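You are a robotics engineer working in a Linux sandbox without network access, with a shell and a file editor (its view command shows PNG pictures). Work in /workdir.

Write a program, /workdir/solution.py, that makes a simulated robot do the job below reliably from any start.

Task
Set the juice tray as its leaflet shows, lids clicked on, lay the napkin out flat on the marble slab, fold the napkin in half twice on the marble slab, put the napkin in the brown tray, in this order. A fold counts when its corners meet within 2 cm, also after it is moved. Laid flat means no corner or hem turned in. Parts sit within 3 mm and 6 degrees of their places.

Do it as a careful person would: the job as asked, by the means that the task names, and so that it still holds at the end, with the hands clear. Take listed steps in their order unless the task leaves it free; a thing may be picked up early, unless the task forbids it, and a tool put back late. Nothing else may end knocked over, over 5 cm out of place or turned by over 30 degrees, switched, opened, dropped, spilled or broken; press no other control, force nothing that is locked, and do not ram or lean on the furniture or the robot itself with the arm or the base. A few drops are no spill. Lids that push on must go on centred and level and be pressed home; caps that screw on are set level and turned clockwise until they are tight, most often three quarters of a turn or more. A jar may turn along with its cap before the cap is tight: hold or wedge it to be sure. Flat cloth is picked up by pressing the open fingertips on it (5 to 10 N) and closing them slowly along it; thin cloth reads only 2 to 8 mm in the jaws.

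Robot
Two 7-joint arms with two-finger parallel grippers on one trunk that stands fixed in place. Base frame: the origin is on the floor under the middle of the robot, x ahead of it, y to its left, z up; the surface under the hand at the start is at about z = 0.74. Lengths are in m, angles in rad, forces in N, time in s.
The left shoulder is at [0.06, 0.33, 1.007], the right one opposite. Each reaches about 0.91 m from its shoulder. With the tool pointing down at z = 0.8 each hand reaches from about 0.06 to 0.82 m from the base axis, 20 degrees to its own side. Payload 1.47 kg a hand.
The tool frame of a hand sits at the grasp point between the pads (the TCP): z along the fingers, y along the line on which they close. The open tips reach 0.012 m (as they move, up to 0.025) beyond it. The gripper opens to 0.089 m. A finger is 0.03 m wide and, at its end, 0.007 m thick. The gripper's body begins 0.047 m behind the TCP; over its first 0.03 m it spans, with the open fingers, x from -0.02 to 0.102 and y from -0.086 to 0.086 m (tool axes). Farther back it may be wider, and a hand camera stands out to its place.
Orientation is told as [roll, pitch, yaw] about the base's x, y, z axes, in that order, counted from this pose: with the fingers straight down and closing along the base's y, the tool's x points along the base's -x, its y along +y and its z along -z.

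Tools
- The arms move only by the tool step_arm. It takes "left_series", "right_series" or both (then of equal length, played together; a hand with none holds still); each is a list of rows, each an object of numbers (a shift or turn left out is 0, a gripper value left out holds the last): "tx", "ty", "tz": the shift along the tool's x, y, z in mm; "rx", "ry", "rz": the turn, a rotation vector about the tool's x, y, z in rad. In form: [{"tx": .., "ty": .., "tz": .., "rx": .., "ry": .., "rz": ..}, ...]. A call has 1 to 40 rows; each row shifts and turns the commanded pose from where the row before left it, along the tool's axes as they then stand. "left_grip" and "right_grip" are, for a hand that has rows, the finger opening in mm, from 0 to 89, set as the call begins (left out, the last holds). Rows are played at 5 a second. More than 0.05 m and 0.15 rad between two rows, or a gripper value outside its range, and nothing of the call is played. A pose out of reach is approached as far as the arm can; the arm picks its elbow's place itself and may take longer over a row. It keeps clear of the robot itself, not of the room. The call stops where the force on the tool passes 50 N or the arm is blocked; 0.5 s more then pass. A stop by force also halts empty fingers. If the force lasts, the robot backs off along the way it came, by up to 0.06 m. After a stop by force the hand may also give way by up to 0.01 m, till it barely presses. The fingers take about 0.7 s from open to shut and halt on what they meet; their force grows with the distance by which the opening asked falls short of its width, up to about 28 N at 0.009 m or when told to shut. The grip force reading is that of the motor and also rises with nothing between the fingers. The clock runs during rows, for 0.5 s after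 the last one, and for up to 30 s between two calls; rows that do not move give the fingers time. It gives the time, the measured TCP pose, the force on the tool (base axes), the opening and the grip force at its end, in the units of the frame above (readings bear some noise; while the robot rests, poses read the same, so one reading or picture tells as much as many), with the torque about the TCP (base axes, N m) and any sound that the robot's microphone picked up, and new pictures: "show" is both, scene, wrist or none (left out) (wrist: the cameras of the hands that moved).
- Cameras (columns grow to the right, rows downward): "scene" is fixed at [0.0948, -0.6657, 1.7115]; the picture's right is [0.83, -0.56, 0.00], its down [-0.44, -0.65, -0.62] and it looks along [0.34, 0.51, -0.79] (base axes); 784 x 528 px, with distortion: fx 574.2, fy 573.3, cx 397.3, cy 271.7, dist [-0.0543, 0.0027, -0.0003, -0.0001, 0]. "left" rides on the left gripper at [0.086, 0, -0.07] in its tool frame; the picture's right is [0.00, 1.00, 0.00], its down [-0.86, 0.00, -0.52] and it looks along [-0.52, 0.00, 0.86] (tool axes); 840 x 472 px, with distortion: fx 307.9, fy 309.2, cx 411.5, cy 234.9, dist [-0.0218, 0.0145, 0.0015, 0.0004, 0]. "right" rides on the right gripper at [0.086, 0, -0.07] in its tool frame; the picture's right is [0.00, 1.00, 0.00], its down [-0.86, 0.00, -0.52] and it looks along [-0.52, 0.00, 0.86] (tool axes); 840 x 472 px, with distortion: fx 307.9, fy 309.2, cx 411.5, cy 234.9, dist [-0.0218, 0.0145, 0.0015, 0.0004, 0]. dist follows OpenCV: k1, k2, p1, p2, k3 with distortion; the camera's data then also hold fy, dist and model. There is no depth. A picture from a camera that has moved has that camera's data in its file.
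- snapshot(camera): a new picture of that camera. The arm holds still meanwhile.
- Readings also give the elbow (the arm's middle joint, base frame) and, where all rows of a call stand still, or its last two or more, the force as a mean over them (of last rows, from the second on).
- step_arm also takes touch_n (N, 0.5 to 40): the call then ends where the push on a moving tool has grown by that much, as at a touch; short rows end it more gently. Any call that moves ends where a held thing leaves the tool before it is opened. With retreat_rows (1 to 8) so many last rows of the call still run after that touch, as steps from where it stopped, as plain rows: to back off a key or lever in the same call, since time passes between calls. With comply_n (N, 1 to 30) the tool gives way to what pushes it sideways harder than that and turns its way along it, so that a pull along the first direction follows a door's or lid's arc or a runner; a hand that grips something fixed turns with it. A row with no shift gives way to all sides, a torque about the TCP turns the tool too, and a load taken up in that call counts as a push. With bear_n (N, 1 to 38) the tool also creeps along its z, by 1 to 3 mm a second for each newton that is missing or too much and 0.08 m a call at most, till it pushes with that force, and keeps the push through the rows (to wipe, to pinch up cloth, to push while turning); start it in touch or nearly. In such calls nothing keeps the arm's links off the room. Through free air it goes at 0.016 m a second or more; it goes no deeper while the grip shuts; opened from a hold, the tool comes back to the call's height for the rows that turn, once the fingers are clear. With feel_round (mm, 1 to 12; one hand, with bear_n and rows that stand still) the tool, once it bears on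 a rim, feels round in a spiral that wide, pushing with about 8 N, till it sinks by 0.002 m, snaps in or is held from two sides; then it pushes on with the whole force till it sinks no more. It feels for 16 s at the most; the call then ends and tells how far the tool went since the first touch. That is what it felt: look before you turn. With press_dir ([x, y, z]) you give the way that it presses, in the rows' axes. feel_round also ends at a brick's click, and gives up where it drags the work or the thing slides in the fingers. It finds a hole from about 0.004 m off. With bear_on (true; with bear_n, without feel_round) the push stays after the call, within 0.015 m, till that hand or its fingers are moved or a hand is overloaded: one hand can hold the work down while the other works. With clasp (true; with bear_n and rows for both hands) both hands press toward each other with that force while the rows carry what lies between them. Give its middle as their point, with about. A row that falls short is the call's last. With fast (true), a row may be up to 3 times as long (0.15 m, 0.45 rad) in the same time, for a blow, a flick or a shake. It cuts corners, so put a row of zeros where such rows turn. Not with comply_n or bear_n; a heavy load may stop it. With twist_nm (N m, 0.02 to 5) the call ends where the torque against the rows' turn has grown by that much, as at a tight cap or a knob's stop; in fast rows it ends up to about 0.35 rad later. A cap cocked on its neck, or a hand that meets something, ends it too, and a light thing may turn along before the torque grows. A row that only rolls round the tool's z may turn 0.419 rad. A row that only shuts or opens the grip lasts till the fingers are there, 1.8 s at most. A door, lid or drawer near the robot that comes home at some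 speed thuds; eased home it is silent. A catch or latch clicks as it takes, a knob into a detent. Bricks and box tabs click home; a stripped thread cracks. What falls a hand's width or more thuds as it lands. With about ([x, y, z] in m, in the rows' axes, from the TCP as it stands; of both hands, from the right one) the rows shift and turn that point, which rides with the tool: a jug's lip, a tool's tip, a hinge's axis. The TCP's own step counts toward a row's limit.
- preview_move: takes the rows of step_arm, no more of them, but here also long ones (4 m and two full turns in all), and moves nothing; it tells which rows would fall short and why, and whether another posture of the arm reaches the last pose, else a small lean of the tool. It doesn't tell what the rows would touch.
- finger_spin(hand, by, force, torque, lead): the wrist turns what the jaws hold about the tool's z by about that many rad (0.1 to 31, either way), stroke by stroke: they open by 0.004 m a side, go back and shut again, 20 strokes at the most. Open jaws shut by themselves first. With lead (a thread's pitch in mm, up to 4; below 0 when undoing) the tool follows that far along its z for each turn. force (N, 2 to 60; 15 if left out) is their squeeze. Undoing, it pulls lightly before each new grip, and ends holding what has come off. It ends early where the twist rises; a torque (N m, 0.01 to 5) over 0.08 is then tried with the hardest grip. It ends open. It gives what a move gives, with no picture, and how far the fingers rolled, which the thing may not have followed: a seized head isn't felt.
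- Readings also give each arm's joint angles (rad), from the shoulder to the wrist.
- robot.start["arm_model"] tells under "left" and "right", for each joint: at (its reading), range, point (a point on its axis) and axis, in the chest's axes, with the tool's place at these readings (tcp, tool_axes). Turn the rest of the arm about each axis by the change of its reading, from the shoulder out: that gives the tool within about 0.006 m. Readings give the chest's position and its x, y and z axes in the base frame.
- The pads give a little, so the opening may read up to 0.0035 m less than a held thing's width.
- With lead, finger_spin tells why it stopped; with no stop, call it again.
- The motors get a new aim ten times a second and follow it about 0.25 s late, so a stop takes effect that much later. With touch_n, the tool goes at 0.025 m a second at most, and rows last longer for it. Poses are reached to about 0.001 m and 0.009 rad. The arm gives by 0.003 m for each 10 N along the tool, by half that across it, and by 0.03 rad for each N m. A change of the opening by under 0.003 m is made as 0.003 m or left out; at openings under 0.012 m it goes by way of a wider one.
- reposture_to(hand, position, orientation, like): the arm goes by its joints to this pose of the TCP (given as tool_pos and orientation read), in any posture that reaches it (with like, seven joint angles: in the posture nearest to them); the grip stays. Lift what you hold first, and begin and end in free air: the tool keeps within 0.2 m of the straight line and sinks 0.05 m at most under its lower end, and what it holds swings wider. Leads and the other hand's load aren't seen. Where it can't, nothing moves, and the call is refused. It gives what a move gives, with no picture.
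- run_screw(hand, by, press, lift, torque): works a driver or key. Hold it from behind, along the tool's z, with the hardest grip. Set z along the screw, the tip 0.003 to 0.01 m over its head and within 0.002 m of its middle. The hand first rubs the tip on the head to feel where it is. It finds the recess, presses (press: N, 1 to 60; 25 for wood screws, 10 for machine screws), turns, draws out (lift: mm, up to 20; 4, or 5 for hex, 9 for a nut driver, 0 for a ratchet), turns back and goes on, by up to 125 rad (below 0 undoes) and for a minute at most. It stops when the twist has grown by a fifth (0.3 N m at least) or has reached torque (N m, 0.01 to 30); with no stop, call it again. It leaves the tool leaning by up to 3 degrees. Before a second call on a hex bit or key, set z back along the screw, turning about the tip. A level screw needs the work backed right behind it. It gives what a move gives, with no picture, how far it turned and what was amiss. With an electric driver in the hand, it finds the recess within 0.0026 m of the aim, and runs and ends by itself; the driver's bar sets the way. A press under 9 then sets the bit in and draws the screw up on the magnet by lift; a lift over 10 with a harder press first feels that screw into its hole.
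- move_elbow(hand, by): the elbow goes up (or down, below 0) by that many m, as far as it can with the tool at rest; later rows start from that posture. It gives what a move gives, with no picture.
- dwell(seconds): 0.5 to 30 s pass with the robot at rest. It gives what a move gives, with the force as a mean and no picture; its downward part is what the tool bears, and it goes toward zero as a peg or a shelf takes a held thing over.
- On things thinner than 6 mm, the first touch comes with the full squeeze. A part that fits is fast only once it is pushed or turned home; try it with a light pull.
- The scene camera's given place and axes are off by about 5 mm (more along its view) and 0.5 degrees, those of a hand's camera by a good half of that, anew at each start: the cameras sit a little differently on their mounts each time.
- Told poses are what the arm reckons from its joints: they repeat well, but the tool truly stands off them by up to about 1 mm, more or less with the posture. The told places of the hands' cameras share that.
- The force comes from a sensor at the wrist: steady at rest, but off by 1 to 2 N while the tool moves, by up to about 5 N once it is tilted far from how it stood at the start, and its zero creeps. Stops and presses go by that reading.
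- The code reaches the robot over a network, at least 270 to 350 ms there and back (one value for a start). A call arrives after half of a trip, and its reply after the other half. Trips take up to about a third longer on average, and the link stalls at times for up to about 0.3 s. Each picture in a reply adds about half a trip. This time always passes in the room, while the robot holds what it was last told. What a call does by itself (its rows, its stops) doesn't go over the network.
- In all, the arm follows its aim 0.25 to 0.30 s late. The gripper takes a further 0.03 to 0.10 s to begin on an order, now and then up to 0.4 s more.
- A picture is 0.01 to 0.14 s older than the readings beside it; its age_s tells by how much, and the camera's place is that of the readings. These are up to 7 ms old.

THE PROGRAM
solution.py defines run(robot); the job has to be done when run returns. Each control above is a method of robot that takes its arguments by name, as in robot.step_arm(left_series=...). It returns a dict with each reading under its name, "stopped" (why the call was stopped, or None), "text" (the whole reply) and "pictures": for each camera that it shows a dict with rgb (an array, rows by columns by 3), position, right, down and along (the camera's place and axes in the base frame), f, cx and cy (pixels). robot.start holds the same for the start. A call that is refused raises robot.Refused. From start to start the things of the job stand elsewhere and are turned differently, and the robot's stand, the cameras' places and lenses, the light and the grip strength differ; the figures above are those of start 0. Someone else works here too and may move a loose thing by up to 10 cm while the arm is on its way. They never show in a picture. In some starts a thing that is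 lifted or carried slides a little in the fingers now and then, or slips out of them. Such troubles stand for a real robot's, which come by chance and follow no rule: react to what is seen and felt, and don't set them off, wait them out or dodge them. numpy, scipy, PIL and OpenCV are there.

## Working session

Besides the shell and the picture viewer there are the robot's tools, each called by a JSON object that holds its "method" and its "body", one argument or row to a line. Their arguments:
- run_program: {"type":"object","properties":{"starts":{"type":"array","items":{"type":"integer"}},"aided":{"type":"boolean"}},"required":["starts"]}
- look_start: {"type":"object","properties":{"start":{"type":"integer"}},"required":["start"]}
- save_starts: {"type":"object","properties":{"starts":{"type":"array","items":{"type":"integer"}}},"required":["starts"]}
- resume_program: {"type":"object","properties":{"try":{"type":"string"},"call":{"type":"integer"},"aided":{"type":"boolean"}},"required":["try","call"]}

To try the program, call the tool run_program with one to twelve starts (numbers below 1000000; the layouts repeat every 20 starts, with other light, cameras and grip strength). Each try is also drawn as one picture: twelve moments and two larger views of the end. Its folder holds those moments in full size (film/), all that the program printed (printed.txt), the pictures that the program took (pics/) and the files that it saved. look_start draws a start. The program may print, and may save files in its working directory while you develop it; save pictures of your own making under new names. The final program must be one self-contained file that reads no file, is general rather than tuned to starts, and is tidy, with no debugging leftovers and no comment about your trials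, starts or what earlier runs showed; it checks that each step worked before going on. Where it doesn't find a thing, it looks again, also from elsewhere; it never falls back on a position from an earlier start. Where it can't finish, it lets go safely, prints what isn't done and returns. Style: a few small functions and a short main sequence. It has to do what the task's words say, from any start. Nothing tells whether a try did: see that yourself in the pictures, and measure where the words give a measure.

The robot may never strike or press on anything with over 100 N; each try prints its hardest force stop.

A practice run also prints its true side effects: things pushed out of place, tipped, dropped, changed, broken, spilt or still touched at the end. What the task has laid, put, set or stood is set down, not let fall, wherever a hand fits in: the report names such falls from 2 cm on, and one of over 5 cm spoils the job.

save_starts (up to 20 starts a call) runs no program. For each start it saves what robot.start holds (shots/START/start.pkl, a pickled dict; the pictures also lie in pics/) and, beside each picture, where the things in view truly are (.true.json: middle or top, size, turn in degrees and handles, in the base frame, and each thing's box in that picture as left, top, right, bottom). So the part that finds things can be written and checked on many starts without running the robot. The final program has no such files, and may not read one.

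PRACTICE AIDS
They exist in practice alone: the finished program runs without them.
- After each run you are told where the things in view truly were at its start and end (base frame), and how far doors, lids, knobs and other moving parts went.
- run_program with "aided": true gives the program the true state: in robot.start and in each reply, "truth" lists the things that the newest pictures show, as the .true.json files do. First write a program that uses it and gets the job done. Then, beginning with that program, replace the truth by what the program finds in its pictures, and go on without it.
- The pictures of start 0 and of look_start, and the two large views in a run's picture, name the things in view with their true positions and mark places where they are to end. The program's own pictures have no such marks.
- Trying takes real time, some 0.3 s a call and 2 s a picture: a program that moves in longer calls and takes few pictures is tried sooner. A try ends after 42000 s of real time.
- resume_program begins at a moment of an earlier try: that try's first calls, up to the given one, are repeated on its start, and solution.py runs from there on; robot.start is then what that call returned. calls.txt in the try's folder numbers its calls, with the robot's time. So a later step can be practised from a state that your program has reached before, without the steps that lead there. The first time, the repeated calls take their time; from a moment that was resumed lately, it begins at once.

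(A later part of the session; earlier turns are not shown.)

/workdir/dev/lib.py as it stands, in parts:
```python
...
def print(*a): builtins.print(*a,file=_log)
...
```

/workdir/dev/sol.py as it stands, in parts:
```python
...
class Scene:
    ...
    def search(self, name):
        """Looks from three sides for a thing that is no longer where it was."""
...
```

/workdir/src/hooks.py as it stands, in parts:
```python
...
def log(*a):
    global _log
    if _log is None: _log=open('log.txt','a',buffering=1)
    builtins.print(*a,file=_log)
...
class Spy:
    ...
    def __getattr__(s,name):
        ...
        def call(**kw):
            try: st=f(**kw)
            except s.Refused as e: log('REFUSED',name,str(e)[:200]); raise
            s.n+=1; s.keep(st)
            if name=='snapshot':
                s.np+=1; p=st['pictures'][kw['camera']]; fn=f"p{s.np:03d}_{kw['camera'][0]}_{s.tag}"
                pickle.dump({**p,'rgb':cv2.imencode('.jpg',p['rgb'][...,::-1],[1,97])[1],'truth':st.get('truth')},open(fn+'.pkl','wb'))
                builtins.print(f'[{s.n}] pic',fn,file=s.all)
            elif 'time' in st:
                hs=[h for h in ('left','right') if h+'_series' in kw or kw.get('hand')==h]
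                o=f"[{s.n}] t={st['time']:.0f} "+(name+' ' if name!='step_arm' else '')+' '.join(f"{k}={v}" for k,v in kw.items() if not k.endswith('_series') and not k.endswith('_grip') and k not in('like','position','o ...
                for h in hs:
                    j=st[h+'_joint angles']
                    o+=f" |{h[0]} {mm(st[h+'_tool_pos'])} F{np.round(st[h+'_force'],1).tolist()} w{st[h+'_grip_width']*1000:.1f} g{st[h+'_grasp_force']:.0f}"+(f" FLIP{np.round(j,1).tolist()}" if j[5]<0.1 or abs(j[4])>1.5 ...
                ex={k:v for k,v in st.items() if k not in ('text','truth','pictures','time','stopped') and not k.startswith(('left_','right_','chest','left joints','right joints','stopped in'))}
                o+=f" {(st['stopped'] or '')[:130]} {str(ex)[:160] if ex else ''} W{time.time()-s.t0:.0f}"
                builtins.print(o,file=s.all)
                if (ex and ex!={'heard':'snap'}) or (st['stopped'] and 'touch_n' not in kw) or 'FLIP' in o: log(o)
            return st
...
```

```bash
cd /workdir/runs; for s in 0 1 2 4; do echo "== $s"; sed -n '/EDGE/,$p' 044_start$s/log.txt | grep -v shut | cut -c1-230 | sed 's/\[\[.*\]\]//' ; done
```

```text
== 0
   EDGE 243
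[196] t=355  |l [464,265,978] F[-0.5, -0.4, 0.7] w88.8 g0  {'stops so far': '1, the hardest at 50 N'} W866
[197] t=358  |l [661,116,978] F[-0.9, -0.2, 1.1] w88.8 g0  {'stops so far': '1, the hardest at 50 N'} W871
  [198] SHEET p44 edge mid [666,171] size [204,206] ang 0.55 area 0.353 sides [121,187,190,167] | open 0.4 top 61 
STEP lay_flat t=358
   corner left [613,260] 0.12
[199] t=361  |l [614,224,835] F[-0.2, 0.3, 0.5] w50.0 g0  {'stops so far': '1, the hardest at 50 N'} W879
[200] t=363  |l [615,225,770] F[-0.2, 0.1, 0.8] w50.0 g1  {'stops so far': '1, the hardest at 50 N'} W885
[201] t=364 bear_n=8 |l [616,224,765] F[-0.7, -0.3, 7.4] w50.5 g1  {'stops so far': '1, the hardest at 50 N'} W899
[202] t=368 bear_n=8 |l [617,225,768] F[-0.2, 0.0, 7.9] w4.9 g0  {'stops so far': '1, the hardest at 50 N'} W938
[203] t=369  |l [617,225,768] F[-0.1, -0.2, 7.5] w2.4 g28  {'stops so far': '1, the hardest at 50 N'} W955
[204] t=371  |l [615,225,782] F[0.1, 0.1, 0.4] w2.4 g27  {'stops so far': '1, the hardest at 50 N'} W970
[205] t=372  |l [614,225,815] F[0.1, 0.2, 0.4] w2.4 g28  {'stops so far': '1, the hardest at 50 N'} W981
[206] t=375  |l [384,246,815] F[-0.1, 0.2, 0.1] w2.4 g28  {'stops so far': '1, the hardest at 50 N'} W1012
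[207] t=379  |r [466,34,964] F[-1.2, -0.5, -0.1] w88.8 g0  {'stops so far': '1, the hardest at 50 N'} W1046
  [208] SHEET p45 second mid [482,235] size [274,257] ang 0.58 area 0.609 sides [226,275,253,91] | open 0.59 top 71 
   corner right [437,56] 0.1
[209] t=383  |r [447,96,835] F[-1.0, 0.1, 0.4] w59.9 g0  {'stops so far': '1, the hardest at 50 N'} W1081
[210] t=385  |r [446,94,768] F[-0.8, 0.0, 0.4] w59.9 g0  {'stops so far': '1, the hardest at 50 N'} W1099
[211] t=387 bear_n=8 |r [447,96,763] F[-1.2, -1.9, 8.5] w60.8 g2  {'stops so far': '1, the hardest at 50 N'} W1113
[212] t=390 bear_n=8 |r [447,97,767] F[-0.1, -0.4, 7.8] w4.1 g0  {'stops so far': '1, the hardest at 50 N'} W1142
[213] t=391  |r [447,97,767] F[-1.3, -0.2, 7.7] w1.6 g28  {'stops so far': '1, the hardest at 50 N'} W1159
[214] t=393  |r [446,94,781] F[-1.2, 0.0, 0.5] w1.6 g28  {'stops so far': '1, the hardest at 50 N'} W1172
[215] t=398  |l [633,236,1046] F[0.7, -7.0, 0.2] w2.4 g28 |r [625,43,1046] F[-1.7, 6.9, 0.2] w1.6 g28  {'stops so far': '1, the hardest at 50 N'} W1227
   hang l:w2.4,g28 r:w1.6,g28
[216] t=403  |l [356,238,811] F[1.0, -9.9, 0.0] w2.4 g28 |r [353,46,812] F[-1.7, 10.0, 0.2] w1.6 g28  {'stops so far': '1, the hardest at 50 N'} W1275
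[217] t=406  |l [358,235,814] F[0.2, 0.3, 0.2] w40.5 g0 |r [351,49,814] F[-0.8, -0.1, 0.6] w39.7 g0  {'stops so far': '1, the hardest at 50 N'} W1302
[218] t=408  |l [354,241,890] F[0.1, 0.1, -0.1] w40.5 g0 |r [354,43,889] F[-0.9, 0.0, 0.7] w39.7 g0  {'stops so far': '1, the hardest at 50 N'} W1305
[219] t=409  |r [354,43,889] F[-0.8, -0.2, 0.6] w39.7 g0  {'stops so far': '1, the hardest at 50 N'} W1306
[220] t=412  |r [361,-324,1001] F[-0.6, 0.1, 0.4] w39.7 g0  {'stops so far': '1, the hardest at 50 N'} W1312
[221] t=413  |l [354,241,890] F[-0.2, 0.4, 0.0] w40.5 g0  {'stops so far': '1, the hardest at 50 N'} W1313
[222] t=416  |l [465,65,977] F[-0.3, -0.4, 0.3] w88.8 g0  {'stops so far': '1, the hardest at 50 N'} W1317
  [223] SHEET p46 lay_flat mid [431,139] size [271,275] ang -0.06 area 0.897 sides [266,223,255,238] | open 0.91 top 22 
STEP lay_flat t=416
[224] t=419  |l [546,233,836] F[0.0, 0.2, 0.4] w19.7 g0  {'stops so far': '1, the hardest at 50 N'} W1324
[225] t=423  |r [531,26,835] F[-0.2, 0.0, 0.5] w19.7 g0  {'stops so far': '1, the hardest at 50 N'} W1328
[226] t=425  |l [547,235,771] F[-0.2, 0.7, 0.5] w19.7 g0 |r [532,25,772] F[-0.9, -0.4, 0.6] w19.7 g0  {'stops so far': '1, the hardest at 50 N'} W1333
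[227] t=427 bear_n=3 |l [546,235,768] F[-0.4, 0.3, 2.9] w19.2 g0 |r [532,25,767] F[-0.8, -0.3, 1.6] w19.7 g0  {'stops so far': '1, the hardest at 50 N'} W1341
[228] t=428 bear_n=3 |l [580,224,768] F[-0.5, 1.0, 3.3] w19.2 g0 |r [564,11,767] F[-1.7, 0.6, 4.3] w19.7 g0  {'stops so far': '1, the hardest at 50 N'} W1352
[229] t=430  |l [580,224,817] F[0.3, 0.5, 0.1] w19.7 g0 |r [564,11,815] F[-0.7, -0.2, 0.5] w19.7 g0  {'stops so far': '1, the hardest at 50 N'} W1360
[230] t=432  |r [564,11,859] F[-0.8, -0.1, 0.5] w19.7 g0  {'stops so far': '1, the hardest at 50 N'} W1363
[231] t=436  |r [360,-324,1000] F[-0.8, -0.4, 0.4] w19.7 g0  {'stops so far': '1, the hardest at 50 N'} W1370
[232] t=437  |l [579,225,879] F[0.1, 0.4, 0.2] w19.7 g0  {'stops so far': '1, the hardest at 50 N'} W1373
[233] t=439  |l [464,66,976] F[0.2, -0.5, 0.2] w88.8 g0  {'stops so far': '1, the hardest at 50 N'} W1378
  [234] SHEET p47 lay_flat mid [460,126] size [276,273] ang -0.07 area 0.935 sides [269,230,256,265] | open 0.94 top 21 
STEP lay_flat t=439
[235] t=442  |l [580,223,835] F[0.0, -0.3, 1.0] w19.7 g0  {'stops so far': '1, the hardest at 50 N'} W1384
[236] t=446  |r [562,12,834] F[-0.7, -0.1, 0.5] w19.7 g0  {'stops so far': '1, the hardest at 50 N'} W1390
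[237] t=448  |l [579,225,772] F[0.0, 0.5, 0.4] w19.7 g0 |r [562,13,772] F[-1.6, -0.5, 0.0] w19.7 g0  {'stops so far': '1, the hardest at 50 N'} W1393
[238] t=450 bear_n=3 |l [579,225,768] F[-0.8, 0.5, 3.9] w19.7 g0 |r [563,13,767] F[-1.0, -0.8, 3.7] w19.7 g0  {'stops so far': '1, the hardest at 50 N'} W1402
[239] t=451 bear_n=3 |l [608,225,768] F[-0.8, 0.2, 3.3] w19.7 g0 |r [593,13,767] F[-1.2, 0.1, 3.6] w19.7 g0  {'stops so far': '1, the hardest at 50 N'} W1411
[240] t=453  |l [609,226,817] F[0.2, 0.4, 0.2] w19.7 g0 |r [593,13,815] F[-0.6, -0.3, 0.4] w19.7 g0  {'stops so far': '1, the hardest at 50 N'} W1418
[241] t=454  |r [594,12,860] F[-0.4, -0.5, 0.8] w19.7 g0  {'stops so far': '1, the hardest at 50 N'} W1419
[242] t=458  |r [361,-324,1000] F[-0.5, -0.4, 0.3] w19.7 g0  {'stops so far': '1, the hardest at 50 N'} W1424
[243] t=459  |l [608,225,879] F[0.1, 0.5, 0.0] w19.7 g0  {'stops so far': '1, the hardest at 50 N'} W1427
[244] t=462  |l [465,66,977] F[0.0, -0.2, 0.6] w88.8 g0  {'stops so far': '1, the hardest at 50 N'} W1432
  [245] SHEET p48 lay_flat mid [490,126] size [277,274] ang -0.07 area 0.954 sides [267,239,253,264] | open 0.96 top 20 
STEP lay_flat t=462
[246] t=465  |l [394,231,835] F[0.1, 0.5, 0.3] w20.0 g0  {'stops so far': '1, the hardest at 50 N'} W1437
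[247] t=469  |r [396,33,834] F[-0.7, -0.2, 0.5] w19.7 g0  {'stops so far': '1, the hardest at 50 N'} W1442
[248] t=470  |l [395,231,772] F[0.2, 0.6, 0.8] w20.0 g0 |r [396,34,771] F[-0.7, -0.5, 0.0] w19.7 g0  {'stops so far': '1, the hardest at 50 N'} W1446
[249] t=472 bear_n=3 |l [395,231,768] F[0.5, 0.1, 3.4] w20.0 g0 |r [396,34,767] F[-0.9, -1.0, 3.5] w19.7 g0  {'stops so far': '1, the hardest at 50 N'} W1457
[250] t=474 bear_n=3 |l [366,239,768] F[0.7, -1.1, 3.0] w20.0 g0 |r [365,26,767] F[0.1, 0.8, 2.8] w19.7 g0  {'stops so far': '1, the hardest at 50 N'} W1470
[251] t=475  |l [364,239,817] F[-0.1, 0.3, 0.5] w20.0 g0 |r [365,26,816] F[-0.8, -0.1, 0.7] w19.7 g0  {'stops so far': '1, the hardest at 50 N'} W1477
[252] t=476  |r [364,26,858] F[-0.6, -0.3, 0.4] w19.7 g0  {'stops so far': '1, the hardest at 50 N'} W1479
[253] t=480  |r [361,-324,1000] F[-0.7, -0.2, 0.4] w19.7 g0  {'stops so far': '1, the hardest at 50 N'} W1486
[254] t=482  |l [364,239,879] F[0.0, 0.7, 0.3] w20.0 g0  {'stops so far': '1, the hardest at 50 N'} W1488
[255] t=484  |l [464,65,977] F[0.0, 0.1, 1.3] w88.8 g0  {'stops so far': '1, the hardest at 50 N'} W1493
  [256] SHEET p49 lay_flat mid [463,130] size [273,276] ang -0.05 area 0.964 sides [267,254,264,266] | open 0.97 top 15 
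STEP lay_flat t=484
[257] t=487  |l [580,228,834] F[-0.2, 0.6, 0.6] w19.7 g0  {'stops so far': '1, the hardest at 50 N'} W1498
[258] t=490  |r [565,19,834] F[-0.7, -0.7, 0.3] w19.7 g0  {'stops so far': '1, the hardest at 50 N'} W1503
[259] t=492  |l [578,228,772] F[-0.2, 0.3, 0.6] w19.7 g0 |r [565,19,771] F[-0.7, -0.4, 0.3] w19.7 g0  {'stops so far': '1, the hardest at 50 N'} W1507
[260] t=494 bear_n=3 |l [580,228,768] F[-0.5, 0.7, 4.3] w19.7 g0 |r [565,19,767] F[-0.8, -0.4, 2.3] w19.7 g0  {'stops so far': '1, the hardest at 50 N'} W1516
[261] t=496 bear_n=3 |l [609,225,768] F[-0.3, 0.4, 3.2] w19.7 g0 |r [595,13,767] F[-1.6, 0.0, 2.7] w19.7 g0  {'stops so far': '1, the hardest at 50 N'} W1529
[262] t=497  |l [609,226,816] F[-0.1, 0.4, 0.2] w19.7 g0 |r [595,13,815] F[-0.5, -0.5, -0.2] w19.7 g0  {'stops so far': '1, the hardest at 50 N'} W1536
[263] t=499  |r [594,12,858] F[-0.8, -0.4, 0.4] w19.7 g0  {'stops so far': '1, the hardest at 50 N'} W1539
[264] t=502  |r [358,-324,998] F[-0.8, -0.5, 0.3] w19.7 g0  {'stops so far': '1, the hardest at 50 N'} W1545
[265] t=503  |l [609,225,879] F[0.1, 0.7, -0.2] w19.7 g0  {'stops so far': '1, the hardest at 50 N'} W1548
[266] t=506  |l [465,65,976] F[-0.3, -0.4, 0.9] w88.3 g0  {'stops so far': '1, the hardest at 50 N'} W1553
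  [267] SHEET p50 lay_flat mid [491,124] size [275,275] ang -0.07 area 0.98 sides [270,257,261,268] | open 0.99 top 9 
STEP lay_flat t=506
   corner left [348,3] 0.32
[268] t=510  |l [376,23,835] F[-0.1, 0.7, 0.4] w49.7 g0  {'stops so far': '1, the hardest at 50 N'} W1560
[269] t=512  |l [376,23,770] F[0.4, 0.4, 0.5] w49.7 g0  {'stops so far': '1, the hardest at 50 N'} W1563
[270] t=514 bear_n=8 |l [377,22,765] F[-0.6, 1.7, 8.6] w50.0 g1  {'stops so far': '1, the hardest at 50 N'} W1573
[271] t=516 bear_n=8 |l [378,22,767] F[0.0, 0.4, 8.3] w3.5 g0  {'stops so far': '1, the hardest at 50 N'} W1591
[272] t=518  |l [378,22,767] F[1.1, 0.1, 7.5] w1.1 g28  {'stops so far': '1, the hardest at 50 N'} W1601
[273] t=519  |l [376,23,784] F[0.2, 0.4, 0.3] w1.1 g28  {'stops so far': '1, the hardest at 50 N'} W1613
[274] t=520  |l [375,24,815] F[0.5, 0.5, 0.3] w1.1 g28  {'stops so far': '1, the hardest at 50 N'} W1620
[275] t=524  |l [544,125,1115] F[0.0, 0.4, 0.1] w0.8 g28  {'stops so far': '1, the hardest at 50 N'} W1644
[276] t=525  |l [620,47,1114] F[0.1, 0.5, 0.4] w0.8 g28  {'stops so far': '1, the hardest at 50 N'} W1654
[277] t=527  |l [622,47,1056] F[0.4, 0.2, 1.0] w0.8 g28  {'stops so far': '1, the hardest at 50 N'} W1662
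[278] t=531  |l [384,247,815] F[0.0, 0.6, 0.5] w0.8 g28  {'stops so far': '1, the hardest at 50 N'} W1688
[279] t=534  |r [464,33,962] F[-0.9, -0.5, 0.2] w88.3 g0  {'stops so far': '1, the hardest at 50 N'} W1713
  [280] SHEET p51 second mid [466,183] size [166,297] ang 0.61 area 0.394 sides [302,162,251,44] | open 0.36 top 58 
   corner right [461,47] 0.03
[281] t=539  |r [473,85,835] F[-0.5, -0.8, 0.1] w59.7 g0  {'stops so far': '1, the hardest at 50 N'} W1744
[282] t=540  |r [472,85,768] F[-0.8, -0.3, 0.0] w59.7 g0  {'stops so far': '1, the hardest at 50 N'} W1752
[283] t=542 bear_n=8 |r [473,86,763] F[-1.6, -1.2, 7.9] w60.5 g2  {'stops so far': '1, the hardest at 50 N'} W1767
[284] t=546 bear_n=8 |r [472,88,767] F[-1.1, 3.0, 8.0] w2.4 g12  {'stops so far': '1, the hardest at 50 N'} W1805
[285] t=547  |r [472,88,767] F[-1.5, 2.5, 6.5] w2.4 g22  {'stops so far': '1, the hardest at 50 N'} W1821
[286] t=549  |r [472,85,782] F[-1.9, 1.4, 0.5] w2.4 g22  {'stops so far': '1, the hardest at 50 N'} W1836
[287] t=551  |l [451,241,907] F[0.3, 0.3, 0.4] w0.0 g23 |r [450,40,906] F[-0.6, -0.1, -0.5] w2.4 g22 stopped in row 7 (left hand): the held thing left the tool; the commanded pose is now the measured one {'stops so far': '1, the h
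   hang l:w0.0,g23 r:w2.4,g22
   SLIPPED l:w0.0,g23 r:w2.4,g22
[288] t=553  |l [451,241,908] F[0.1, 0.5, 0.7] w30.0 g0  {'stops so far': '1, the hardest at 50 N'} W1881
[289] t=554  |l [451,241,908] F[0.2, 0.4, 0.7] w30.0 g0  {'stops so far': '1, the hardest at 50 N'} W1892
[290] t=559 touch_n=4 |r [450,40,790] F[-0.7, -0.7, 0.2] w2.4 g22  {'stops so far': '1, the hardest at 50 N'} W1950
[291] t=561  |r [450,40,790] F[-0.9, -0.5, 0.1] w32.4 g0  {'stops so far': '1, the hardest at 50 N'} W1965
[292] t=562  |r [450,40,860] F[-0.8, -0.6, -0.1] w32.4 g0  {'stops so far': '1, the hardest at 50 N'} W1972
[293] t=563  |r [450,40,860] F[-0.9, -0.6, 0.0] w32.4 g0  {'stops so far': '1, the hardest at 50 N'} W1974
[294] t=567  |r [360,-323,1001] F[-0.9, -0.1, 0.1] w32.4 g0  {'stops so far': '1, the hardest at 50 N'} W1979
[295] t=568  |l [451,241,908] F[0.2, 0.2, 0.5] w30.0 g0  {'stops so far': '1, the hardest at 50 N'} W1981
[296] t=570  |l [464,65,977] F[-0.3, -0.8, 1.0] w88.3 g0  {'stops so far': '1, the hardest at 50 N'} W1986
  [297] SHEET p52 lay_flat mid [444,81] size [124,267] ang 0.76 area 0.299 sides [198,43,265,94] | open 0.34 top 45 
STEP lay_flat t=570
   corner left [536,27] 0.11
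[298] t=577  |l [505,45,835] F[0.2, 0.5, 0.4] w49.7 g0  {'stops so far': '1, the hardest at 50 N'} W1998
[299] t=579  |l [506,44,771] F[0.0, 0.7, 3.7] w49.7 g0  {'stops so far': '1, the hardest at 50 N'} W2007
[300] t=580 bear_n=8 |l [506,44,770] F[-0.5, 1.4, 7.6] w50.0 g1  {'stops so far': '1, the hardest at 50 N'} W2023
[301] t=583 bear_n=8 |l [507,42,773] F[0.0, -0.4, 7.9] w7.3 g11  {'stops so far': '1, the hardest at 50 N'} W2053
[302] t=589  |l [507,42,773] F[0.0, -0.5, 7.8] w7.3 g11  {'stops so far': '1, the hardest at 50 N'} W2127
[303] t=590 bear_n=3 |l [506,44,773] F[0.5, -0.1, 3.8] w11.1 g0  {'stops so far': '1, the hardest at 50 N'} W2144
[304] t=592  |l [508,42,777] F[1.7, -0.9, 12.2] w1.9 g28  {'stops so far': '1, the hardest at 50 N'} W2159
[305] t=593  |l [505,44,792] F[-0.1, 0.2, 0.2] w1.9 g28  {'stops so far': '1, the hardest at 50 N'} W2177
[306] t=594  |l [505,45,814] F[-0.1, 0.5, 0.2] w1.9 g28  {'stops so far': '1, the hardest at 50 N'} W2187
[307] t=600  |l [545,126,1114] F[0.1, 0.5, 0.3] w1.9 g28  {'stops so far': '1, the hardest at 50 N'} W2251
[308] t=602  |l [621,48,1113] F[0.3, 0.2, -0.6] w1.9 g29  {'stops so far': '1, the hardest at 50 N'} W2272
[309] t=604  |l [622,47,1054] F[-0.2, 0.6, 0.1] w1.9 g28  {'stops so far': '1, the hardest at 50 N'} W2291
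[310] t=608  |l [384,247,815] F[0.1, 0.3, 0.3] w1.9 g28  {'stops so far': '1, the hardest at 50 N'} W2334
[311] t=611  |r [465,34,964] F[-0.4, -1.1, 0.4] w88.8 g0  {'stops so far': '1, the hardest at 50 N'} W2371
  [312] SHEET p53 second mid [415,200] size [137,234] ang 0.69 area 0.254 sides [176,103,214,85] | open 0.28 top 64 
   corner right [471,95] 0.3
[313] t=615  |r [460,133,835] F[-0.8, -1.0, 0.1] w59.7 g0 FLIP[-1.9, -0.7, 2.6, 1.6, 0.4, 1.0, 0.3]  {'stops so far': '1, the hardest at 50 N'} W2419
[314] t=617  |r [460,133,768] F[-0.4, -0.6, 0.1] w59.7 g0 FLIP[-1.9, -0.8, 2.7, 1.6, 0.4, 0.9, 0.3]  {'stops so far': '1, the hardest at 50 N'} W2435
[315] t=619 bear_n=8 |r [460,135,763] F[-2.1, -0.6, 7.4] w60.5 g2 FLIP[-1.9, -0.8, 2.7, 1.6, 0.4, 0.9, 0.3]  {'stops so far': '1, the hardest at 50 N'} W2454
[316] t=622 bear_n=8 |r [460,137,768] F[-2.0, 1.8, 7.8] w5.7 g5 FLIP[-1.9, -0.8, 2.7, 1.6, 0.4, 0.9, 0.3]  {'stops so far': '1, the hardest at 50 N'} W2493
[317] t=628  |r [460,137,768] F[-2.0, 1.8, 7.6] w5.7 g5 FLIP[-1.9, -0.8, 2.7, 1.6, 0.4, 0.9, 0.3]  {'stops so far': '1, the hardest at 50 N'} W2579
[318] t=629 bear_n=3 |r [459,136,768] F[-1.8, 1.3, 4.0] w10.0 g1 FLIP[-1.9, -0.8, 2.7, 1.6, 0.4, 0.9, 0.3]  {'stops so far': '1, the hardest at 50 N'} W2601
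< truncated lines 142-400 >
...8
   hang l:w2.1,g28 r:w3.2,g28
  [434] SHEET p65 lay_flat mid [349,276] size [176,265] ang 0.5 area 0.376 sides [247,142,259,16] | open 0.37 top 46 
STEP lay_flat t=937
   corner left [478,219] 0.36
  [447] SHEET p66 second mid [453,276] size [206,302] ang 0.21 area 0.587 sides [244,98,280,182] | open 0.52 top 75 
   corner right [559,146] 0.97
[448] t=973  |r [532,174,834] F[-0.6, -0.2, -0.1] w59.6 g0 FLIP[-2.0, -0.9, 2.6, 1.1, 0.4, 1.1, -0.1]   W5678
[449] t=974  |r [532,175,768] F[-0.7, 0.0, 0.4] w59.6 g0 FLIP[-2.0, -1.1, 2.6, 1.1, 0.5, 1.1, -0.1]   W5696
[450] t=976 bear_n=8 |r [533,176,762] F[-2.1, -1.1, 7.8] w60.5 g2 FLIP[-2.0, -1.1, 2.6, 1.1, 0.5, 1.1, -0.1]   W5719
[451] t=980 bear_n=8 |r [533,177,766] F[-0.6, -0.1, 7.1] w5.3 g0 FLIP[-2.0, -1.1, 2.6, 1.1, 0.5, 1.1, -0.1]   W5761
[452] t=981  |r [533,177,766] F[-1.0, 0.1, 6.8] w2.3 g28 FLIP[-2.0, -1.1, 2.6, 1.1, 0.5, 1.1, -0.1]   W5778
[453] t=983  |r [532,175,780] F[-1.1, 0.5, 0.2] w2.3 g28 FLIP[-2.0, -1.0, 2.6, 1.1, 0.5, 1.1, -0.1]   W5800
   hang l:w2.3,g28 r:w2.3,g28
  [465] SHEET p68 lay_flat mid [363,277] size [212,234] ang -0.63 area 0.436 sides [203,89,219,203] | open 0.45 top 42 
STEP lay_flat t=1009
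   corner left [333,415] 0.52
  [475] SHEET p69 second mid [373,300] size [235,202] ang 0.74 area 0.4 sides [142,234,185,126] | open 0.35 top 79 
   corner right [323,181] 0.11
   hang l:w2.3,g28 r:w2.7,g28
  [493] SHEET p71 lay_flat mid [347,281] size [211,241] ang -0.55 area 0.473 sides [200,104,214,184] | open 0.48 top 45 
Traceback (most recent call last):
  File "solution.py", line 1091, in run
    do_napkin(rig, scene.slab, scene.tray()[0])
    ~~~~~~~~~^^^^^^^^^^^^^^^^^^^^^^^^^^^^^^^^^^
  File "solution.py", line 1081, in do_napkin
    raise Trouble("the napkin is not folded and in the tray")
<run_path>.Trouble: the napkin is not folded and in the tray

END t=1083
== 2
   EDGE 247
  [192] SHEET p44 edge mid [684,333] size [242,210] ang 0.7 area 0.402 sides [116,217,171,193] | open 0.44 top 57 
STEP lay_flat t=371
   corner left [616,413] 0.26
  [202] SHEET p45 second mid [487,321] size [266,256] ang 0.67 area 0.688 sides [104,267,249,244] | open 0.74 top 72 
   corner right [463,139] 0.06
   hang l:w1.9,g28 r:w1.9,g28
  [217] SHEET p46 lay_flat mid [474,301] size [275,275] ang 0.07 area 0.939 sides [264,262,241,238] | open 0.95 top 23 
STEP lay_flat t=434
  [228] SHEET p47 lay_flat mid [509,284] size [275,275] ang 0.05 area 0.974 sides [267,266,256,266] | open 0.98 top 10 
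STEP lay_flat t=457
  [239] SHEET p48 lay_flat mid [535,276] size [275,274] ang 0.04 area 0.971 sides [258,265,256,265] | open 0.98 top 10 
STEP lay_flat t=481
  [250] SHEET p49 lay_flat mid [507,272] size [275,277] ang 0.04 area 0.984 sides [265,269,269,267] | open 1.0 top 6 
STEP fold_once t=504
[259] t=528  |l [387,378,778] F[-0.2, -2.4, -0.3] w2.4 g28 FLIP[0.1, -0.0, -0.0, 2.8, 1.7, -0.0, -0.1] |r [386,166,775] F[0.1, 2.2, 0.0] w1.9 g28   W1776
[260] t=531  |l [387,378,778] F[-0.3, -0.2, -0.4] w20.5 g0 FLIP[0.1, -0.0, -0.0, 2.8, 1.7, -0.0, -0.1] |r [384,167,774] F[-0.5, 0.0, 0.1] w20.0 g0   W1797
  [266] SHEET p50 fold_once mid [444,271] size [137,289] ang 0.01 area 0.498 sides [263,127,272,129] | open 0.52 top 19 gaps [21,36]
STEP slide_strip t=542
  [274] SHEET p51 slide_strip mid [426,420] size [136,284] ang 0.0 area 0.446 sides [239,126,283,113] | open 0.52 top 17 gaps [22,37]
STEP lay_flat t=557
   corner left [360,279] 0.04
  [284] SHEET p52 second mid [411,372] size [119,116] ang -0.21 area 0.109 sides [111,118,81,66] | open 0.4 top 63 gaps [15,30]
   corner right [453,307] 0.08
[285] t=582  |r [449,267,877] F[2.7, -4.4, 2.1] w59.7 g0  {'right hand out of reach, approached as far as the arm can': 'row 12 (row 12: the arm would meet the other arm; short by 0.015 m and 0.122 rad)'} W2116
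[286] t=583  |r [449,267,877] F[2.6, -4.4, 2.4] w59.7 g0  {'right hand out of reach, approached as far as the arm can': 'row 1 (row 1: the arm would meet the other arm; short by 0.025 m and 0.122 rad)'} W2125
   SLIPPED l:w1.6,g28 r:w0.0,g23
  [303] SHEET p54 lay_flat mid [405,392] size [138,285] ang -0.19 area 0.492 sides [266,129,261,129] | open 0.52 top 19 gaps [15,30]
STEP lay_flat t=609
   corner left [437,241] 0.16
  [317] SHEET p55 second mid [404,326] size [141,185] ang -0.11 area 0.233 sides [177,74,143,141] | open 0.47 top 67 
   corner right [448,234] 0.62
[318] t=657  |r [445,235,859] F[13.7, -10.3, 7.3] w58.9 g0  {'right hand out of reach, approached as far as the arm can': 'row 18 (row 18: the arm would meet the other arm; short by 0.01 m and 0.105 rad)'} W2678
[319] t=658  |r [445,235,859] F[13.3, -10.9, 7.8] w58.9 g0  {'right hand out of reach, approached as far as the arm can': 'row 1 (row 1: the arm would meet the other arm; short by 0.024 m and 0.087 rad)'} W2689
[323] t=665  |r [434,238,854] F[4.8, -3.1, -0.4] w0.0 g23  {'right hand out of reach, approached as far as the arm can': 'row 2 (row 2: the arm would meet the other arm; short by 0.007 m and 0.0 rad)'} W2753
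   SLIPPED l:w1.9,g21 r:w0.0,g23
  [336] SHEET p57 lay_flat mid [413,373] size [136,283] ang -0.12 area 0.445 sides [255,74,272,128] | open 0.47 top 39 
STEP lay_flat t=685
   corner left [428,503] 0.18
   SLIPPED l:w0.0,g22 r:w30.0,g0
  [352] SHEET p59 lay_flat mid [418,360] size [136,273] ang -0.2 area 0.44 sides [252,76,269,123] | open 0.46 top 39 
STEP lay_flat t=711
   corner left [385,502] 0.25
  [370] SHEET p60 second mid [557,340] size [173,129] ang 0.57 area 0.204 sides [79,153,70,164] | open 0.25 top 65 
   corner right [617,302] 0.96
[373] t=766 bear_n=8 |r [597,332,773] F[0.6, 0.4, 4.0] w60.5 g1  {'right hand out of reach, approached as far as the arm can': 'row 5 (row 5: the arm is stretched; short by 0.0 m and 0.0 rad)'} W3328
[374] t=772 bear_n=8 |r [595,333,769] F[-1.6, -0.5, 4.6] w4.1 g5  {'right hand out of reach, approached as far as the arm can': 'row 2 (row 2: the arm is stretched; short by 0.0 m and 0.0 rad)'} W3419
   hang l:w6.5,g0 r:w2.7,g19
  [390] SHEET p62 lay_flat mid [416,236] size [161,182] ang -0.79 area 0.247 sides [156,155,86,135] | open 0.28 top 57 gap 120
STEP lay_flat t=809
   corner left [504,240] 0.1
  [403] SHEET p63 second mid [476,280] size [316,142] ang -0.45 area 0.371 sides [112,297,24,269] | open 0.4 top 65 
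   corner right [605,221] 0.76
[410] t=864  |l [442,364,856] F[0.2, -0.8, -0.4] w1.9 g28 |r [531,184,839] F[-0.5, 0.2, -0.5] w1.9 g28  {'right hand out of reach, approached as far as the arm can': 'row 11 (row 11: joint 7 at its end (1 is at the shoulder); shor
   hang l:w1.9,g28 r:w1.9,g28
[411] t=866  |l [458,365,866] F[0.0, -0.4, -0.5] w1.9 g28 |r [532,183,840] F[-0.4, 0.4, -0.9] w1.9 g28 FLIP[0.2, 1.5, 1.6, 1.0, -1.5, 1.6, -3.1]  {'right hand out of reach, approached as far as the arm can': 'row 1 (row 1: joint 7
[412] t=868  |l [459,364,867] F[0.2, -0.3, -0.4] w40.0 g0 |r [532,183,840] F[-0.4, 0.4, -0.8] w40.0 g0 FLIP[0.2, 1.5, 1.6, 1.0, -1.5, 1.6, -3.1]   W4236
[413] t=869  |l [458,365,907] F[0.1, -0.2, -0.6] w40.0 g0 |r [533,182,856] F[-0.8, 0.2, -0.5] w40.0 g0 FLIP[0.2, 1.5, 1.7, 1.0, -1.5, 1.6, -3.1]  {'right hand out of reach, approached as far as the arm can': 'row 1 (row 1: joint 7
[414] t=870  |r [533,182,860] F[-0.7, 0.1, -0.6] w40.0 g0 FLIP[0.2, 1.5, 1.7, 1.0, -1.5, 1.6, -3.1]   W4241
[415] t=872  |r [515,147,874] F[-0.7, 0.4, -0.4] w40.0 g0 FLIP[0.1, 1.5, 1.8, 1.3, -1.6, 1.7, -3.1]  {'right hand out of reach, approached as far as the arm can': 'row 2 (row 2: joint 7 at its end (1 is at the shoulder); short by 
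[417] t=875  |l [495,259,955] F[0.0, -0.2, -0.3] w88.8 g0  {'left hand out of reach, approached as far as the arm can': 'row 6 (row 6: the arm would meet the other arm; short by 0.012 m and 0.07 rad)'} W4251
  [418] SHEET p64 lay_flat mid [461,240] size [291,177] ang -0.69 area 0.444 sides [155,290,34,260] | open 0.45 top 30 
STEP lay_flat t=875
   corner left [607,229] 0.2
[419] t=878  |l [523,253,920] F[5.4, 5.0, 4.0] w50.0 g0  {'left hand out of reach, approached as far as the arm can': 'row 8 (row 8: the arm would meet the other arm; short by 0.003 m and 0.052 rad)'} W4258
[420] t=879  |l [523,253,920] F[5.5, 4.9, 4.0] w50.0 g0  {'left hand out of reach, approached as far as the arm can': 'row 1 (row 1: the arm would meet the other arm; short by 0.011 m and 0.14 rad)'} W4261
   SLIPPED l:w0.0,g22 r:w40.0,g0
[427] t=891  |r [516,146,876] F[-2.4, -4.3, 1.5] w69.9 g0 FLIP[0.0, 1.5, 1.8, 1.3, -1.6, 1.7, -3.1]   W4282
[428] t=892  |r [516,146,876] F[-2.4, -4.4, 1.5] w69.9 g0 FLIP[0.0, 1.5, 1.8, 1.3, -1.6, 1.7, -3.1]   W4284
[429] t=893  |r [516,146,876] F[-2.3, -4.4, 1.5] w69.9 g0 FLIP[0.0, 1.5, 1.8, 1.3, -1.6, 1.7, -3.1]   W4286
[430] t=895  |r [511,137,877] F[-0.7, 0.4, -0.2] w69.9 g0 FLIP[0.0, 1.6, 1.8, 1.3, -1.6, 1.8, -3.1]  {'right hand out of reach, approached as far as the arm can': 'row 1 (row 1: joint 7 at its end (1 is at the shoulder); short by 
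[432] t=898  |l [518,246,934] F[0.2, -0.3, -0.8] w88.8 g0  {'left hand out of reach, approached as far as the arm can': 'row 3 (row 3: the arm would meet the other arm; short by 0.005 m and 0.105 rad)'} W4295
[435] t=901  |l [518,246,934] F[0.1, -0.2, -0.8] w88.8 g0  {'left hand out of reach, approached as far as the arm can': 'row 1 (row 1: the arm would meet the other arm; short by 0.012 m and 0.122 rad)'} W4301
  [436] SHEET p66 lay_flat mid [457,242] size [290,181] ang -0.68 area 0.445 sides [159,288,34,260] | open 0.45 top 30 
Traceback (most recent call last):
  File "solution.py", line 1091, in run
    do_napkin(rig, scene.slab, scene.tray()[0])
    ~~~~~~~~~^^^^^^^^^^^^^^^^^^^^^^^^^^^^^^^^^^
  File "solution.py", line 1081, in do_napkin
    raise Trouble("the napkin is not folded and in the tray")
<run_path>.Trouble: the napkin is not folded and in the tray

[439] t=906  |r [511,137,877] F[-0.6, 0.3, -0.3] w88.8 g0 FLIP[0.0, 1.6, 1.8, 1.3, -1.6, 1.8, -3.1]   W4310
[440] t=907  |r [511,137,877] F[-0.6, 0.4, -0.4] w88.8 g0 FLIP[0.0, 1.6, 1.8, 1.3, -1.6, 1.8, -3.1]   W4311
[443] t=912  |r [512,137,899] F[-0.6, 0.1, -0.6] w88.8 g0 FLIP[0.0, 1.5, 1.8, 1.3, -1.5, 1.7, -3.1]  {'right hand out of reach, approached as far as the arm can': 'row 1 (row 1: joint 7 at its end (1 is at the shoulder); short by 
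END t=917
== 4
   EDGE 244
  [195] SHEET p45 edge mid [590,239] size [208,179] ang 0.61 area 0.307 sides [110,191,158,170] | open 0.34 top 56 
STEP lay_flat t=355
   corner left [566,287] 0.43
  [205] SHEET p46 second mid [403,327] size [195,229] ang -0.39 area 0.405 sides [227,158,171,128] | open 0.4 top 81 
   corner right [437,189] 0.25
   hang l:w2.4,g28 r:w3.6,g28
  [225] SHEET p48 lay_flat mid [360,303] size [241,230] ang 0.61 area 0.404 sides [231,204,174,174] | open 0.45 top 49 
STEP lay_flat t=425
   corner left [295,309] 0.43
  [238] SHEET p49 second mid [464,315] size [299,171] ang -0.63 area 0.46 sides [78,288,142,239] | open 0.36 top 82 
   corner right [556,187] 0.06
   hang l:w2.7,g28 r:w2.0,g28
  [256] SHEET p51 lay_flat mid [370,248] size [148,248] ang 0.25 area 0.333 sides [212,86,217,99] | open 0.35 top 59 
STEP lay_flat t=495
   corner left [355,116] 0.66
  [269] SHEET p52 second mid [474,283] size [334,180] ang -0.79 area 0.536 sides [64,323,103,310] | open 0.48 top 72 
   corner right [564,137] 0.35
   hang l:w2.0,g28 r:w2.4,g28
  [289] SHEET p54 lay_flat mid [357,238] size [225,239] ang -0.78 area 0.497 sides [202,100,221,196] | open 0.51 top 39 
STEP lay_flat t=579
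   corner left [517,247] 0.02
  [302] SHEET p55 second mid [481,290] size [311,140] ang -0.77 area 0.416 sides [103,287,70,291] | open 0.4 top 59 
   corner right [538,138] 0.86
   hang l:w1.6,g28 r:w3.2,g28
  [320] SHEET p57 lay_flat mid [345,227] size [221,228] ang 0.53 area 0.395 sides [216,190,271,45] | open 0.41 top 45 
STEP lay_flat t=650
   corner left [337,351] 0.29
  [334] SHEET p58 second mid [345,258] size [196,273] ang 0.34 area 0.381 sides [218,197,265,94] | open 0.35 top 77 
   corner right [304,99] 0.59
   hang l:w2.4,g28 r:w4.0,g28
  [356] SHEET p60 lay_flat mid [391,231] size [159,281] ang -0.09 area 0.323 sides [274,70,254,34] | open 0.35 top 51 
STEP lay_flat t=728
   corner left [364,95] 0.75
  [373] SHEET p61 second mid [428,274] size [112,294] ang 0.55 area 0.247 sides [285,18,297,91] | open 0.24 top 79 
   corner right [523,160] 1.23
   hang l:w2.7,g26 r:w15.9,g0
  [396] SHEET p63 lay_flat mid [356,250] size [105,282] ang 0.14 area 0.235 sides [255,52,240,102] | open 0.27 top 37 
STEP lay_flat t=827
   corner left [374,395] 0.29
  [410] SHEET p64 second mid [362,268] size [92,291] ang -0.12 area 0.223 sides [282,28,244,75] | open 0.22 top 69 gaps [36,50]
   corner right [314,127] 0.86
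   hang l:w3.2,g22 r:w2.4,g22
  [432] SHEET p66 lay_flat mid [382,239] size [108,278] ang 0.16 area 0.258 sides [246,50,254,57] | open 0.28 top 40 
STEP lay_flat t=918
   corner left [339,373] 0.41
  [446] SHEET p67 second mid [379,276] size [99,288] ang -0.01 area 0.223 sides [272,52,260,59] | open 0.21 top 78 
   corner right [356,133] 0.41
   hang l:w3.6,g28 r:w3.2,g28
  [466] SHEET p69 lay_flat mid [388,243] size [133,265] ang 0.1 area 0.28 sides [243,75,230,59] | open 0.31 top 32 
STEP lay_flat t=1002
   corner left [368,108] 0.36
  [481] SHEET p70 second mid [454,278] size [331,112] ang -0.58 area 0.291 sides [58,328,31,294] | open 0.28 top 76 
   corner right [569,152] 0.94
   hang l:w4.0,g28 r:w3.6,g28
  [501] SHEET p72 lay_flat mid [387,234] size [140,279] ang 0.03 area 0.28 sides [188,43,261,145] | open 0.32 top 37 
STEP lay_flat t=1096
   corner left [342,372] 0.62
  [515] SHEET p73 second mid [389,273] size [128,291] ang -0.09 area 0.237 sides [256,55,269,57] | open 0.23 top 76 
   corner right [344,137] 0.95
   hang l:w3.6,g28 r:w2.0,g28
  [535] SHEET p75 lay_flat mid [376,264] size [154,276] ang 0.05 area 0.27 sides [187,68,254,152] | open 0.31 top 43 
STEP lay_flat t=1173
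   corner left [359,396] 0.53
  [549] SHEET p76 second mid [365,287] size [254,170] ang 0.71 area 0.289 sides [149,221,30,267] | open 0.26 top 91 
   corner right [288,191] 1.52
   hang l:w4.8,g28 r:w2.0,g28
  [571] SHEET p78 lay_flat mid [380,249] size [155,259] ang -0.07 area 0.304 sides [252,28,244,99] | open 0.33 top 66 
STEP lay_flat t=1264
   corner left [366,375] 0.49
  [583] SHEET p79 second mid [424,312] size [136,267] ang -0.27 area 0.263 sides [211,30,251,119] | open 0.23 top 88 
   corner right [356,192] 1.29
   hang l:w6.0,g27 r:w2.0,g28
  [601] SHEET p81 lay_flat mid [365,247] size [144,226] ang -0.5 area 0.241 sides [215,31,228,114] | open 0.26 top 60 
Traceback (most recent call last):
  File "solution.py", line 1091, in run
    do_napkin(rig, scene.slab, scene.tray()[0])
    ~~~~~~~~~^^^^^^^^^^^^^^^^^^^^^^^^^^^^^^^^^^
  File "solution.py", line 1081, in do_napkin
    raise Trouble("the napkin is not folded and in the tray")
<run_path>.Trouble: the napkin is not folded and in the tray

END t=1348
```

```bash
cd /workdir; cat > dev/sm.py <<'E'
#!/usr/bin/env python
"""compact napkin summary: sm.py RUN [starts] [-n maxsteps]"""
import sys,re,glob
a=sys.argv[1:]; n=99
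if '-n' in a: i=a.index('-n'); n=int(a[i+1]); a=a[:i]+a[i+2:]
run=a[0]; ds=sorted(glob.glob(f'/workdir/runs/{run}_start*'),key=lambda d:int(d.split('start')[1].split('_')[0]))
for d in ds:
    s=d.split('start')[1]
    if a[1:] and s not in a[1:]: continue
    try: L=open(d+'/log.txt').read().split('\n')
    except FileNotFoundError: print('==',s,'no log'); continue
    out=[];cur='';k=0;on=False;odd=0
    for l in L:
        if 'EDGE' in l: on=True
        if not on: continue
        if l.startswith('STEP'):
            out.append(cur+(f' !{odd}' if odd else '')); odd=0; k+=1
            if k>n: cur='...'; break
            cur=' '+l.split()[1][:12]
        elif 'SHEET' in l:
            m=re.search(r'SHEET (p\d+) (\S*) .*size (\S+) ang (\S+) area (\S+) sides (\S+) \|(.*)',l)
            t=re.sub(r'\[\[.*','',m[7]).replace('open ','o').replace('top ','h').strip()
            cur+=f" {m[1]} {m[5][:4]}"+(f" {m[3]}" if 'lay_flat' not in m[2] and m[2] not in('second','edge') else f" {m[6]}" if float(m[5])>0.85 else '')+f" ({t})"
        elif l.startswith('   corner'): p=l.split(); cur+=f" {p[1][0].upper()}{p[3]}"
        elif l.startswith('   hang'): cur+=' hang '+'/'.join(re.findall(r'w([\d.]+)',l))
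        elif 'SLIPPED' in l: cur+=' SLIP'
        elif l.startswith('NOTE'): cur+=l[4:]
        elif 'out of reach' in l or 'stopped in' in l or 'REFUSED' in l: odd+=1
        elif 'Trouble' in l or 'Error' in l: cur+=' '+l[-60:]
    out.append(cur+(f' !{odd}' if odd else ''))
    print('==',s,'\n'.join(out))
E
chmod +x dev/sm.py; sed -i "s/if (ex and ex!={'heard':'snap'})/ex.pop('stops so far',0)\n                if (ex and ex!={'heard':'snap'})/; s/ or 'FLIP' in o: log(o)/: log(o)/" src/hooks.py; grep -n "stops so far" -A1 src/hooks.py; python dev/sm.py 044 0 1 7 8 11 13 14 16 17 19 -n 7
```

```text
45:                ex.pop('stops so far',0)
46-                if (ex and ex!={'heard':'snap'}) or (st['stopped'] and 'touch_n' not in kw): log(o)
== 0  p44 0.35 (o0.4 h61)
 lay_flat L0.12 p45 0.60 (o0.59 h71) R0.1 hang 2.4/1.6 p46 0.89 [266,223,255,238] (o0.91 h22)
 lay_flat p47 0.93 [269,230,256,265] (o0.94 h21)
 lay_flat p48 0.95 [267,239,253,264] (o0.96 h20)
 lay_flat p49 0.96 [267,254,264,266] (o0.97 h15)
 lay_flat p50 0.98 [270,257,261,268] (o0.99 h9)
 lay_flat L0.32 p51 0.39 (o0.36 h58) R0.03 hang 0.0/2.4 SLIP p52 0.29 (o0.34 h45) !1
 lay_flat L0.11 p53 0.25 (o0.28 h64) R0.3 hang 1.9/3.5 p55 0.34 (o0.37 h37) !1
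...
== 1  p45 0.34 (o0.36 h64)
 lay_flat L0.21 p46 0.70 (o0.66 h67) R0.1 hang 2.3/2.1 p47 0.94 [264,261,271,221] (o0.96 h23)
 lay_flat p48 0.96 [267,266,250,261] (o0.97 h11)
 lay_flat p49 0.95 [269,253,250,261] (o0.98 h11)
 lay_flat p50 0.97 [266,265,264,264] (o0.99 h7)
 fold_once p51 0.47 [137,291] (o0.49 h27 gaps [24,29])
 lay_flat L0.27 p52 0.40 (o0.36 h78 gaps [18,51]) R0.05 hang 2.3/2.7 p54 0.32 (o0.33 h61 gaps [21,21])
 lay_flat L0.14 p55 0.37 (o0.34 h69) R1.11 hang 2.3/3.2 p57 0.33 (o0.35 h40)
...
== 7  p45 0.38 (o0.41 h50)
 lay_flat L0.16 p46 0.77 (o0.76 h66) R0.05 hang 2.3/2.1 p47 0.95 [265,257,246,260] (o0.96 h11)
 lay_flat p48 0.96 [268,261,256,263] (o0.99 h9)
 lay_flat p49 0.96 [270,236,257,264] (o0.99 h9)
 lay_flat p50 0.88 [266,257,275,231] (o0.89 h32)
 lay_flat p51 0.98 [268,258,264,267] (o0.99 h8)
 lay_flat L0.4 p52 0.48 (o0.46 h65) R0.98 hang 2.1/3.6 p54 0.45 (o0.47 h26)
 lay_flat L0.24 p55 0.73 (o0.65 h61) R0.52 hang 2.1/2.1 p56 0.85 [254,196,239,229] (o0.87 h33)
...
== 8  p44 0.37 (o0.41 h50)
 lay_flat L0.26 p45 0.69 (o0.71 h75) R0.11 hang 2.0/2.0 p46 0.93 [268,246,232,256] (o0.95 h19)
 lay_flat p47 0.96 [269,246,257,267] (o0.98 h13)
 lay_flat p48 0.96 [270,247,258,267] (o0.98 h14)
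 lay_flat p49 0.95 [244,256,258,267] (o0.99 h12)
 lay_flat p50 0.98 [269,250,269,268] (o1.0 h12)
 lay_flat L0.11 p51 0.52 (o0.5 h64) R0.23 hang 2.0/11.2 p53 0.33 (o0.36 h43)
 lay_flat L0.23 p54 0.44 (o0.37 h70) R0.98 SLIP p55 0.39 (o0.42 h32) !5
...
== 11  p44 0.33 (o0.38 h61)
 lay_flat L0.17 p45 0.67 (o0.66 h71) R0.09 hang 2.4/2.1 p47 0.88 [261,250,231,255] (o0.92 h21)
 lay_flat p48 0.95 [267,267,253,261] (o0.98 h12)
 lay_flat p49 0.94 [261,266,254,261] (o0.98 h12)
 lay_flat p50 0.97 [264,262,266,265] (o1.0 h8)
 fold_once p51 0.48 [135,301] (o0.51 h28 gaps [41,60])
 lay_flat L0.66 p52 0.41 (o0.38 h63) R0.63 hang 1.5/2.1 p54 0.40 (o0.44 h36)
 lay_flat L0.11 SLIP p55 0.23 (o0.29 h63) !1
...
== 13  p44 0.33 (o0.37 h60)
 lay_flat L0.12 p45 0.75 (o0.72 h68) R0.05 hang 1.9/1.9 p46 0.95 [261,262,253,260] (o0.94 h11)
 lay_flat p47 0.96 [268,267,257,262] (o0.98 h10)
 lay_flat p48 0.96 [245,264,258,263] (o1.0 h9)
 lay_flat p49 0.98 [264,267,267,269] (o1.0 h6)
 fold_once p50 0.49 [138,279] (o0.51 h18 gaps [8,13])
 slide_strip p51 0.45 [137,262] (o0.49 h19 gaps [8,13])
 slide_strip p52 0.44 [137,252] (o0.48 h19 gaps [8,13])
...
== 14  p45 0.35 (o0.41 h48)
 lay_flat L0.11 p46 0.75 (o0.71 h72) R0.08 hang 2.0/1.6 p47 0.92 [262,262,267,210] (o0.93 h23)
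 lay_flat p48 0.96 [267,265,258,262] (o0.97 h8)
 lay_flat p49 0.95 [255,262,257,260] (o0.98 h8)
 lay_flat p50 0.97 [264,266,269,265] (o0.99 h10)
 fold_once p51 0.48 [137,290] (o0.51 h24 gaps [31,56])
 lay_flat L0.85 p52 0.32 (o0.28 h66 gaps [21,47]) R0.19 hang 2.3/1.6 p54 0.40 (o0.42 h55)
 lay_flat L0.91 p55 0.39 (o0.4 h65) R0.36 hang 2.0/2.9 p56 0.80 (o0.82 h28)
...
== 16  p50 0.31 (o0.34 h55)
 lay_flat L0.01 p51 0.70 (o0.59 h75) R0.14 hang 2.1/2.1 p52 0.93 [264,263,235,260] (o0.95 h16)
 lay_flat p53 0.96 [268,266,246,265] (o0.98 h14)
 lay_flat p54 0.96 [250,266,246,266] (o0.97 h14)
 lay_flat p55 0.97 [265,269,261,266] (o0.99 h10)
 fold_once p56 0.49 [136,285] (o0.5 h23 gaps [5,19])
 slide_strip p57 0.47 [136,275] (o0.51 h12 gaps [5,20])
 fold_again p58 0.24 [144,139] (o0.26 h25 gap 21)
...
== 17  p45 0.38 (o0.39 h60)
 lay_flat L0.09 p46 0.73 (o0.72 h62) R0.13 hang 1.9/1.9 p47 0.93 [263,262,237,254] (o0.96 h15)
 lay_flat p48 0.96 [267,269,254,261] (o0.98 h10)
 lay_flat p49 0.95 [270,245,253,263] (o0.98 h10)
 lay_flat p50 0.97 [265,269,268,268] (o0.99 h8)
 fold_once p51 0.49 [137,291] (o0.53 h31 gaps [24,51])
 lay_flat L0.42 p52 0.44 (o0.35 h82) R0.11 hang 3.0/2.2 p54 0.41 (o0.43 h32)
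 lay_flat L0.14 p55 0.74 (o0.7 h70) R1.3 hang 1.9/1.9 p57 0.63 (o0.65 h38)
...
== 19  p44 0.37 (o0.39 h61)
 lay_flat L0.29 p45 0.65 (o0.57 h72) R0.04 hang 1.9/1.7 p46 0.93 [263,259,264,222] (o0.96 h14)
 lay_flat p47 0.97 [268,268,262,267] (o0.98 h13)
 fold_once p48 0.49 [139,287] (o0.52 h19 gaps [25,31])
 slide_strip p49 0.43 [137,271] (o0.5 h19 gaps [26,28])
 lay_flat L0.15 p50 0.28 (o0.43 h61 gaps [20,30]) R0.3 SLIP p52 0.39 (o0.46 h40 gaps [19,23]) !4
 lay_flat L0.04 p53 0.36 (o0.48 h68) R0.2 SLIP p55 0.45 (o0.5 h19) !2
 lay_flat L0.33 p56 0.59 (o0.54 h64) R0.35 hang 1.9/13.7 p58 0.41 (o0.48 h40) !1
...
```

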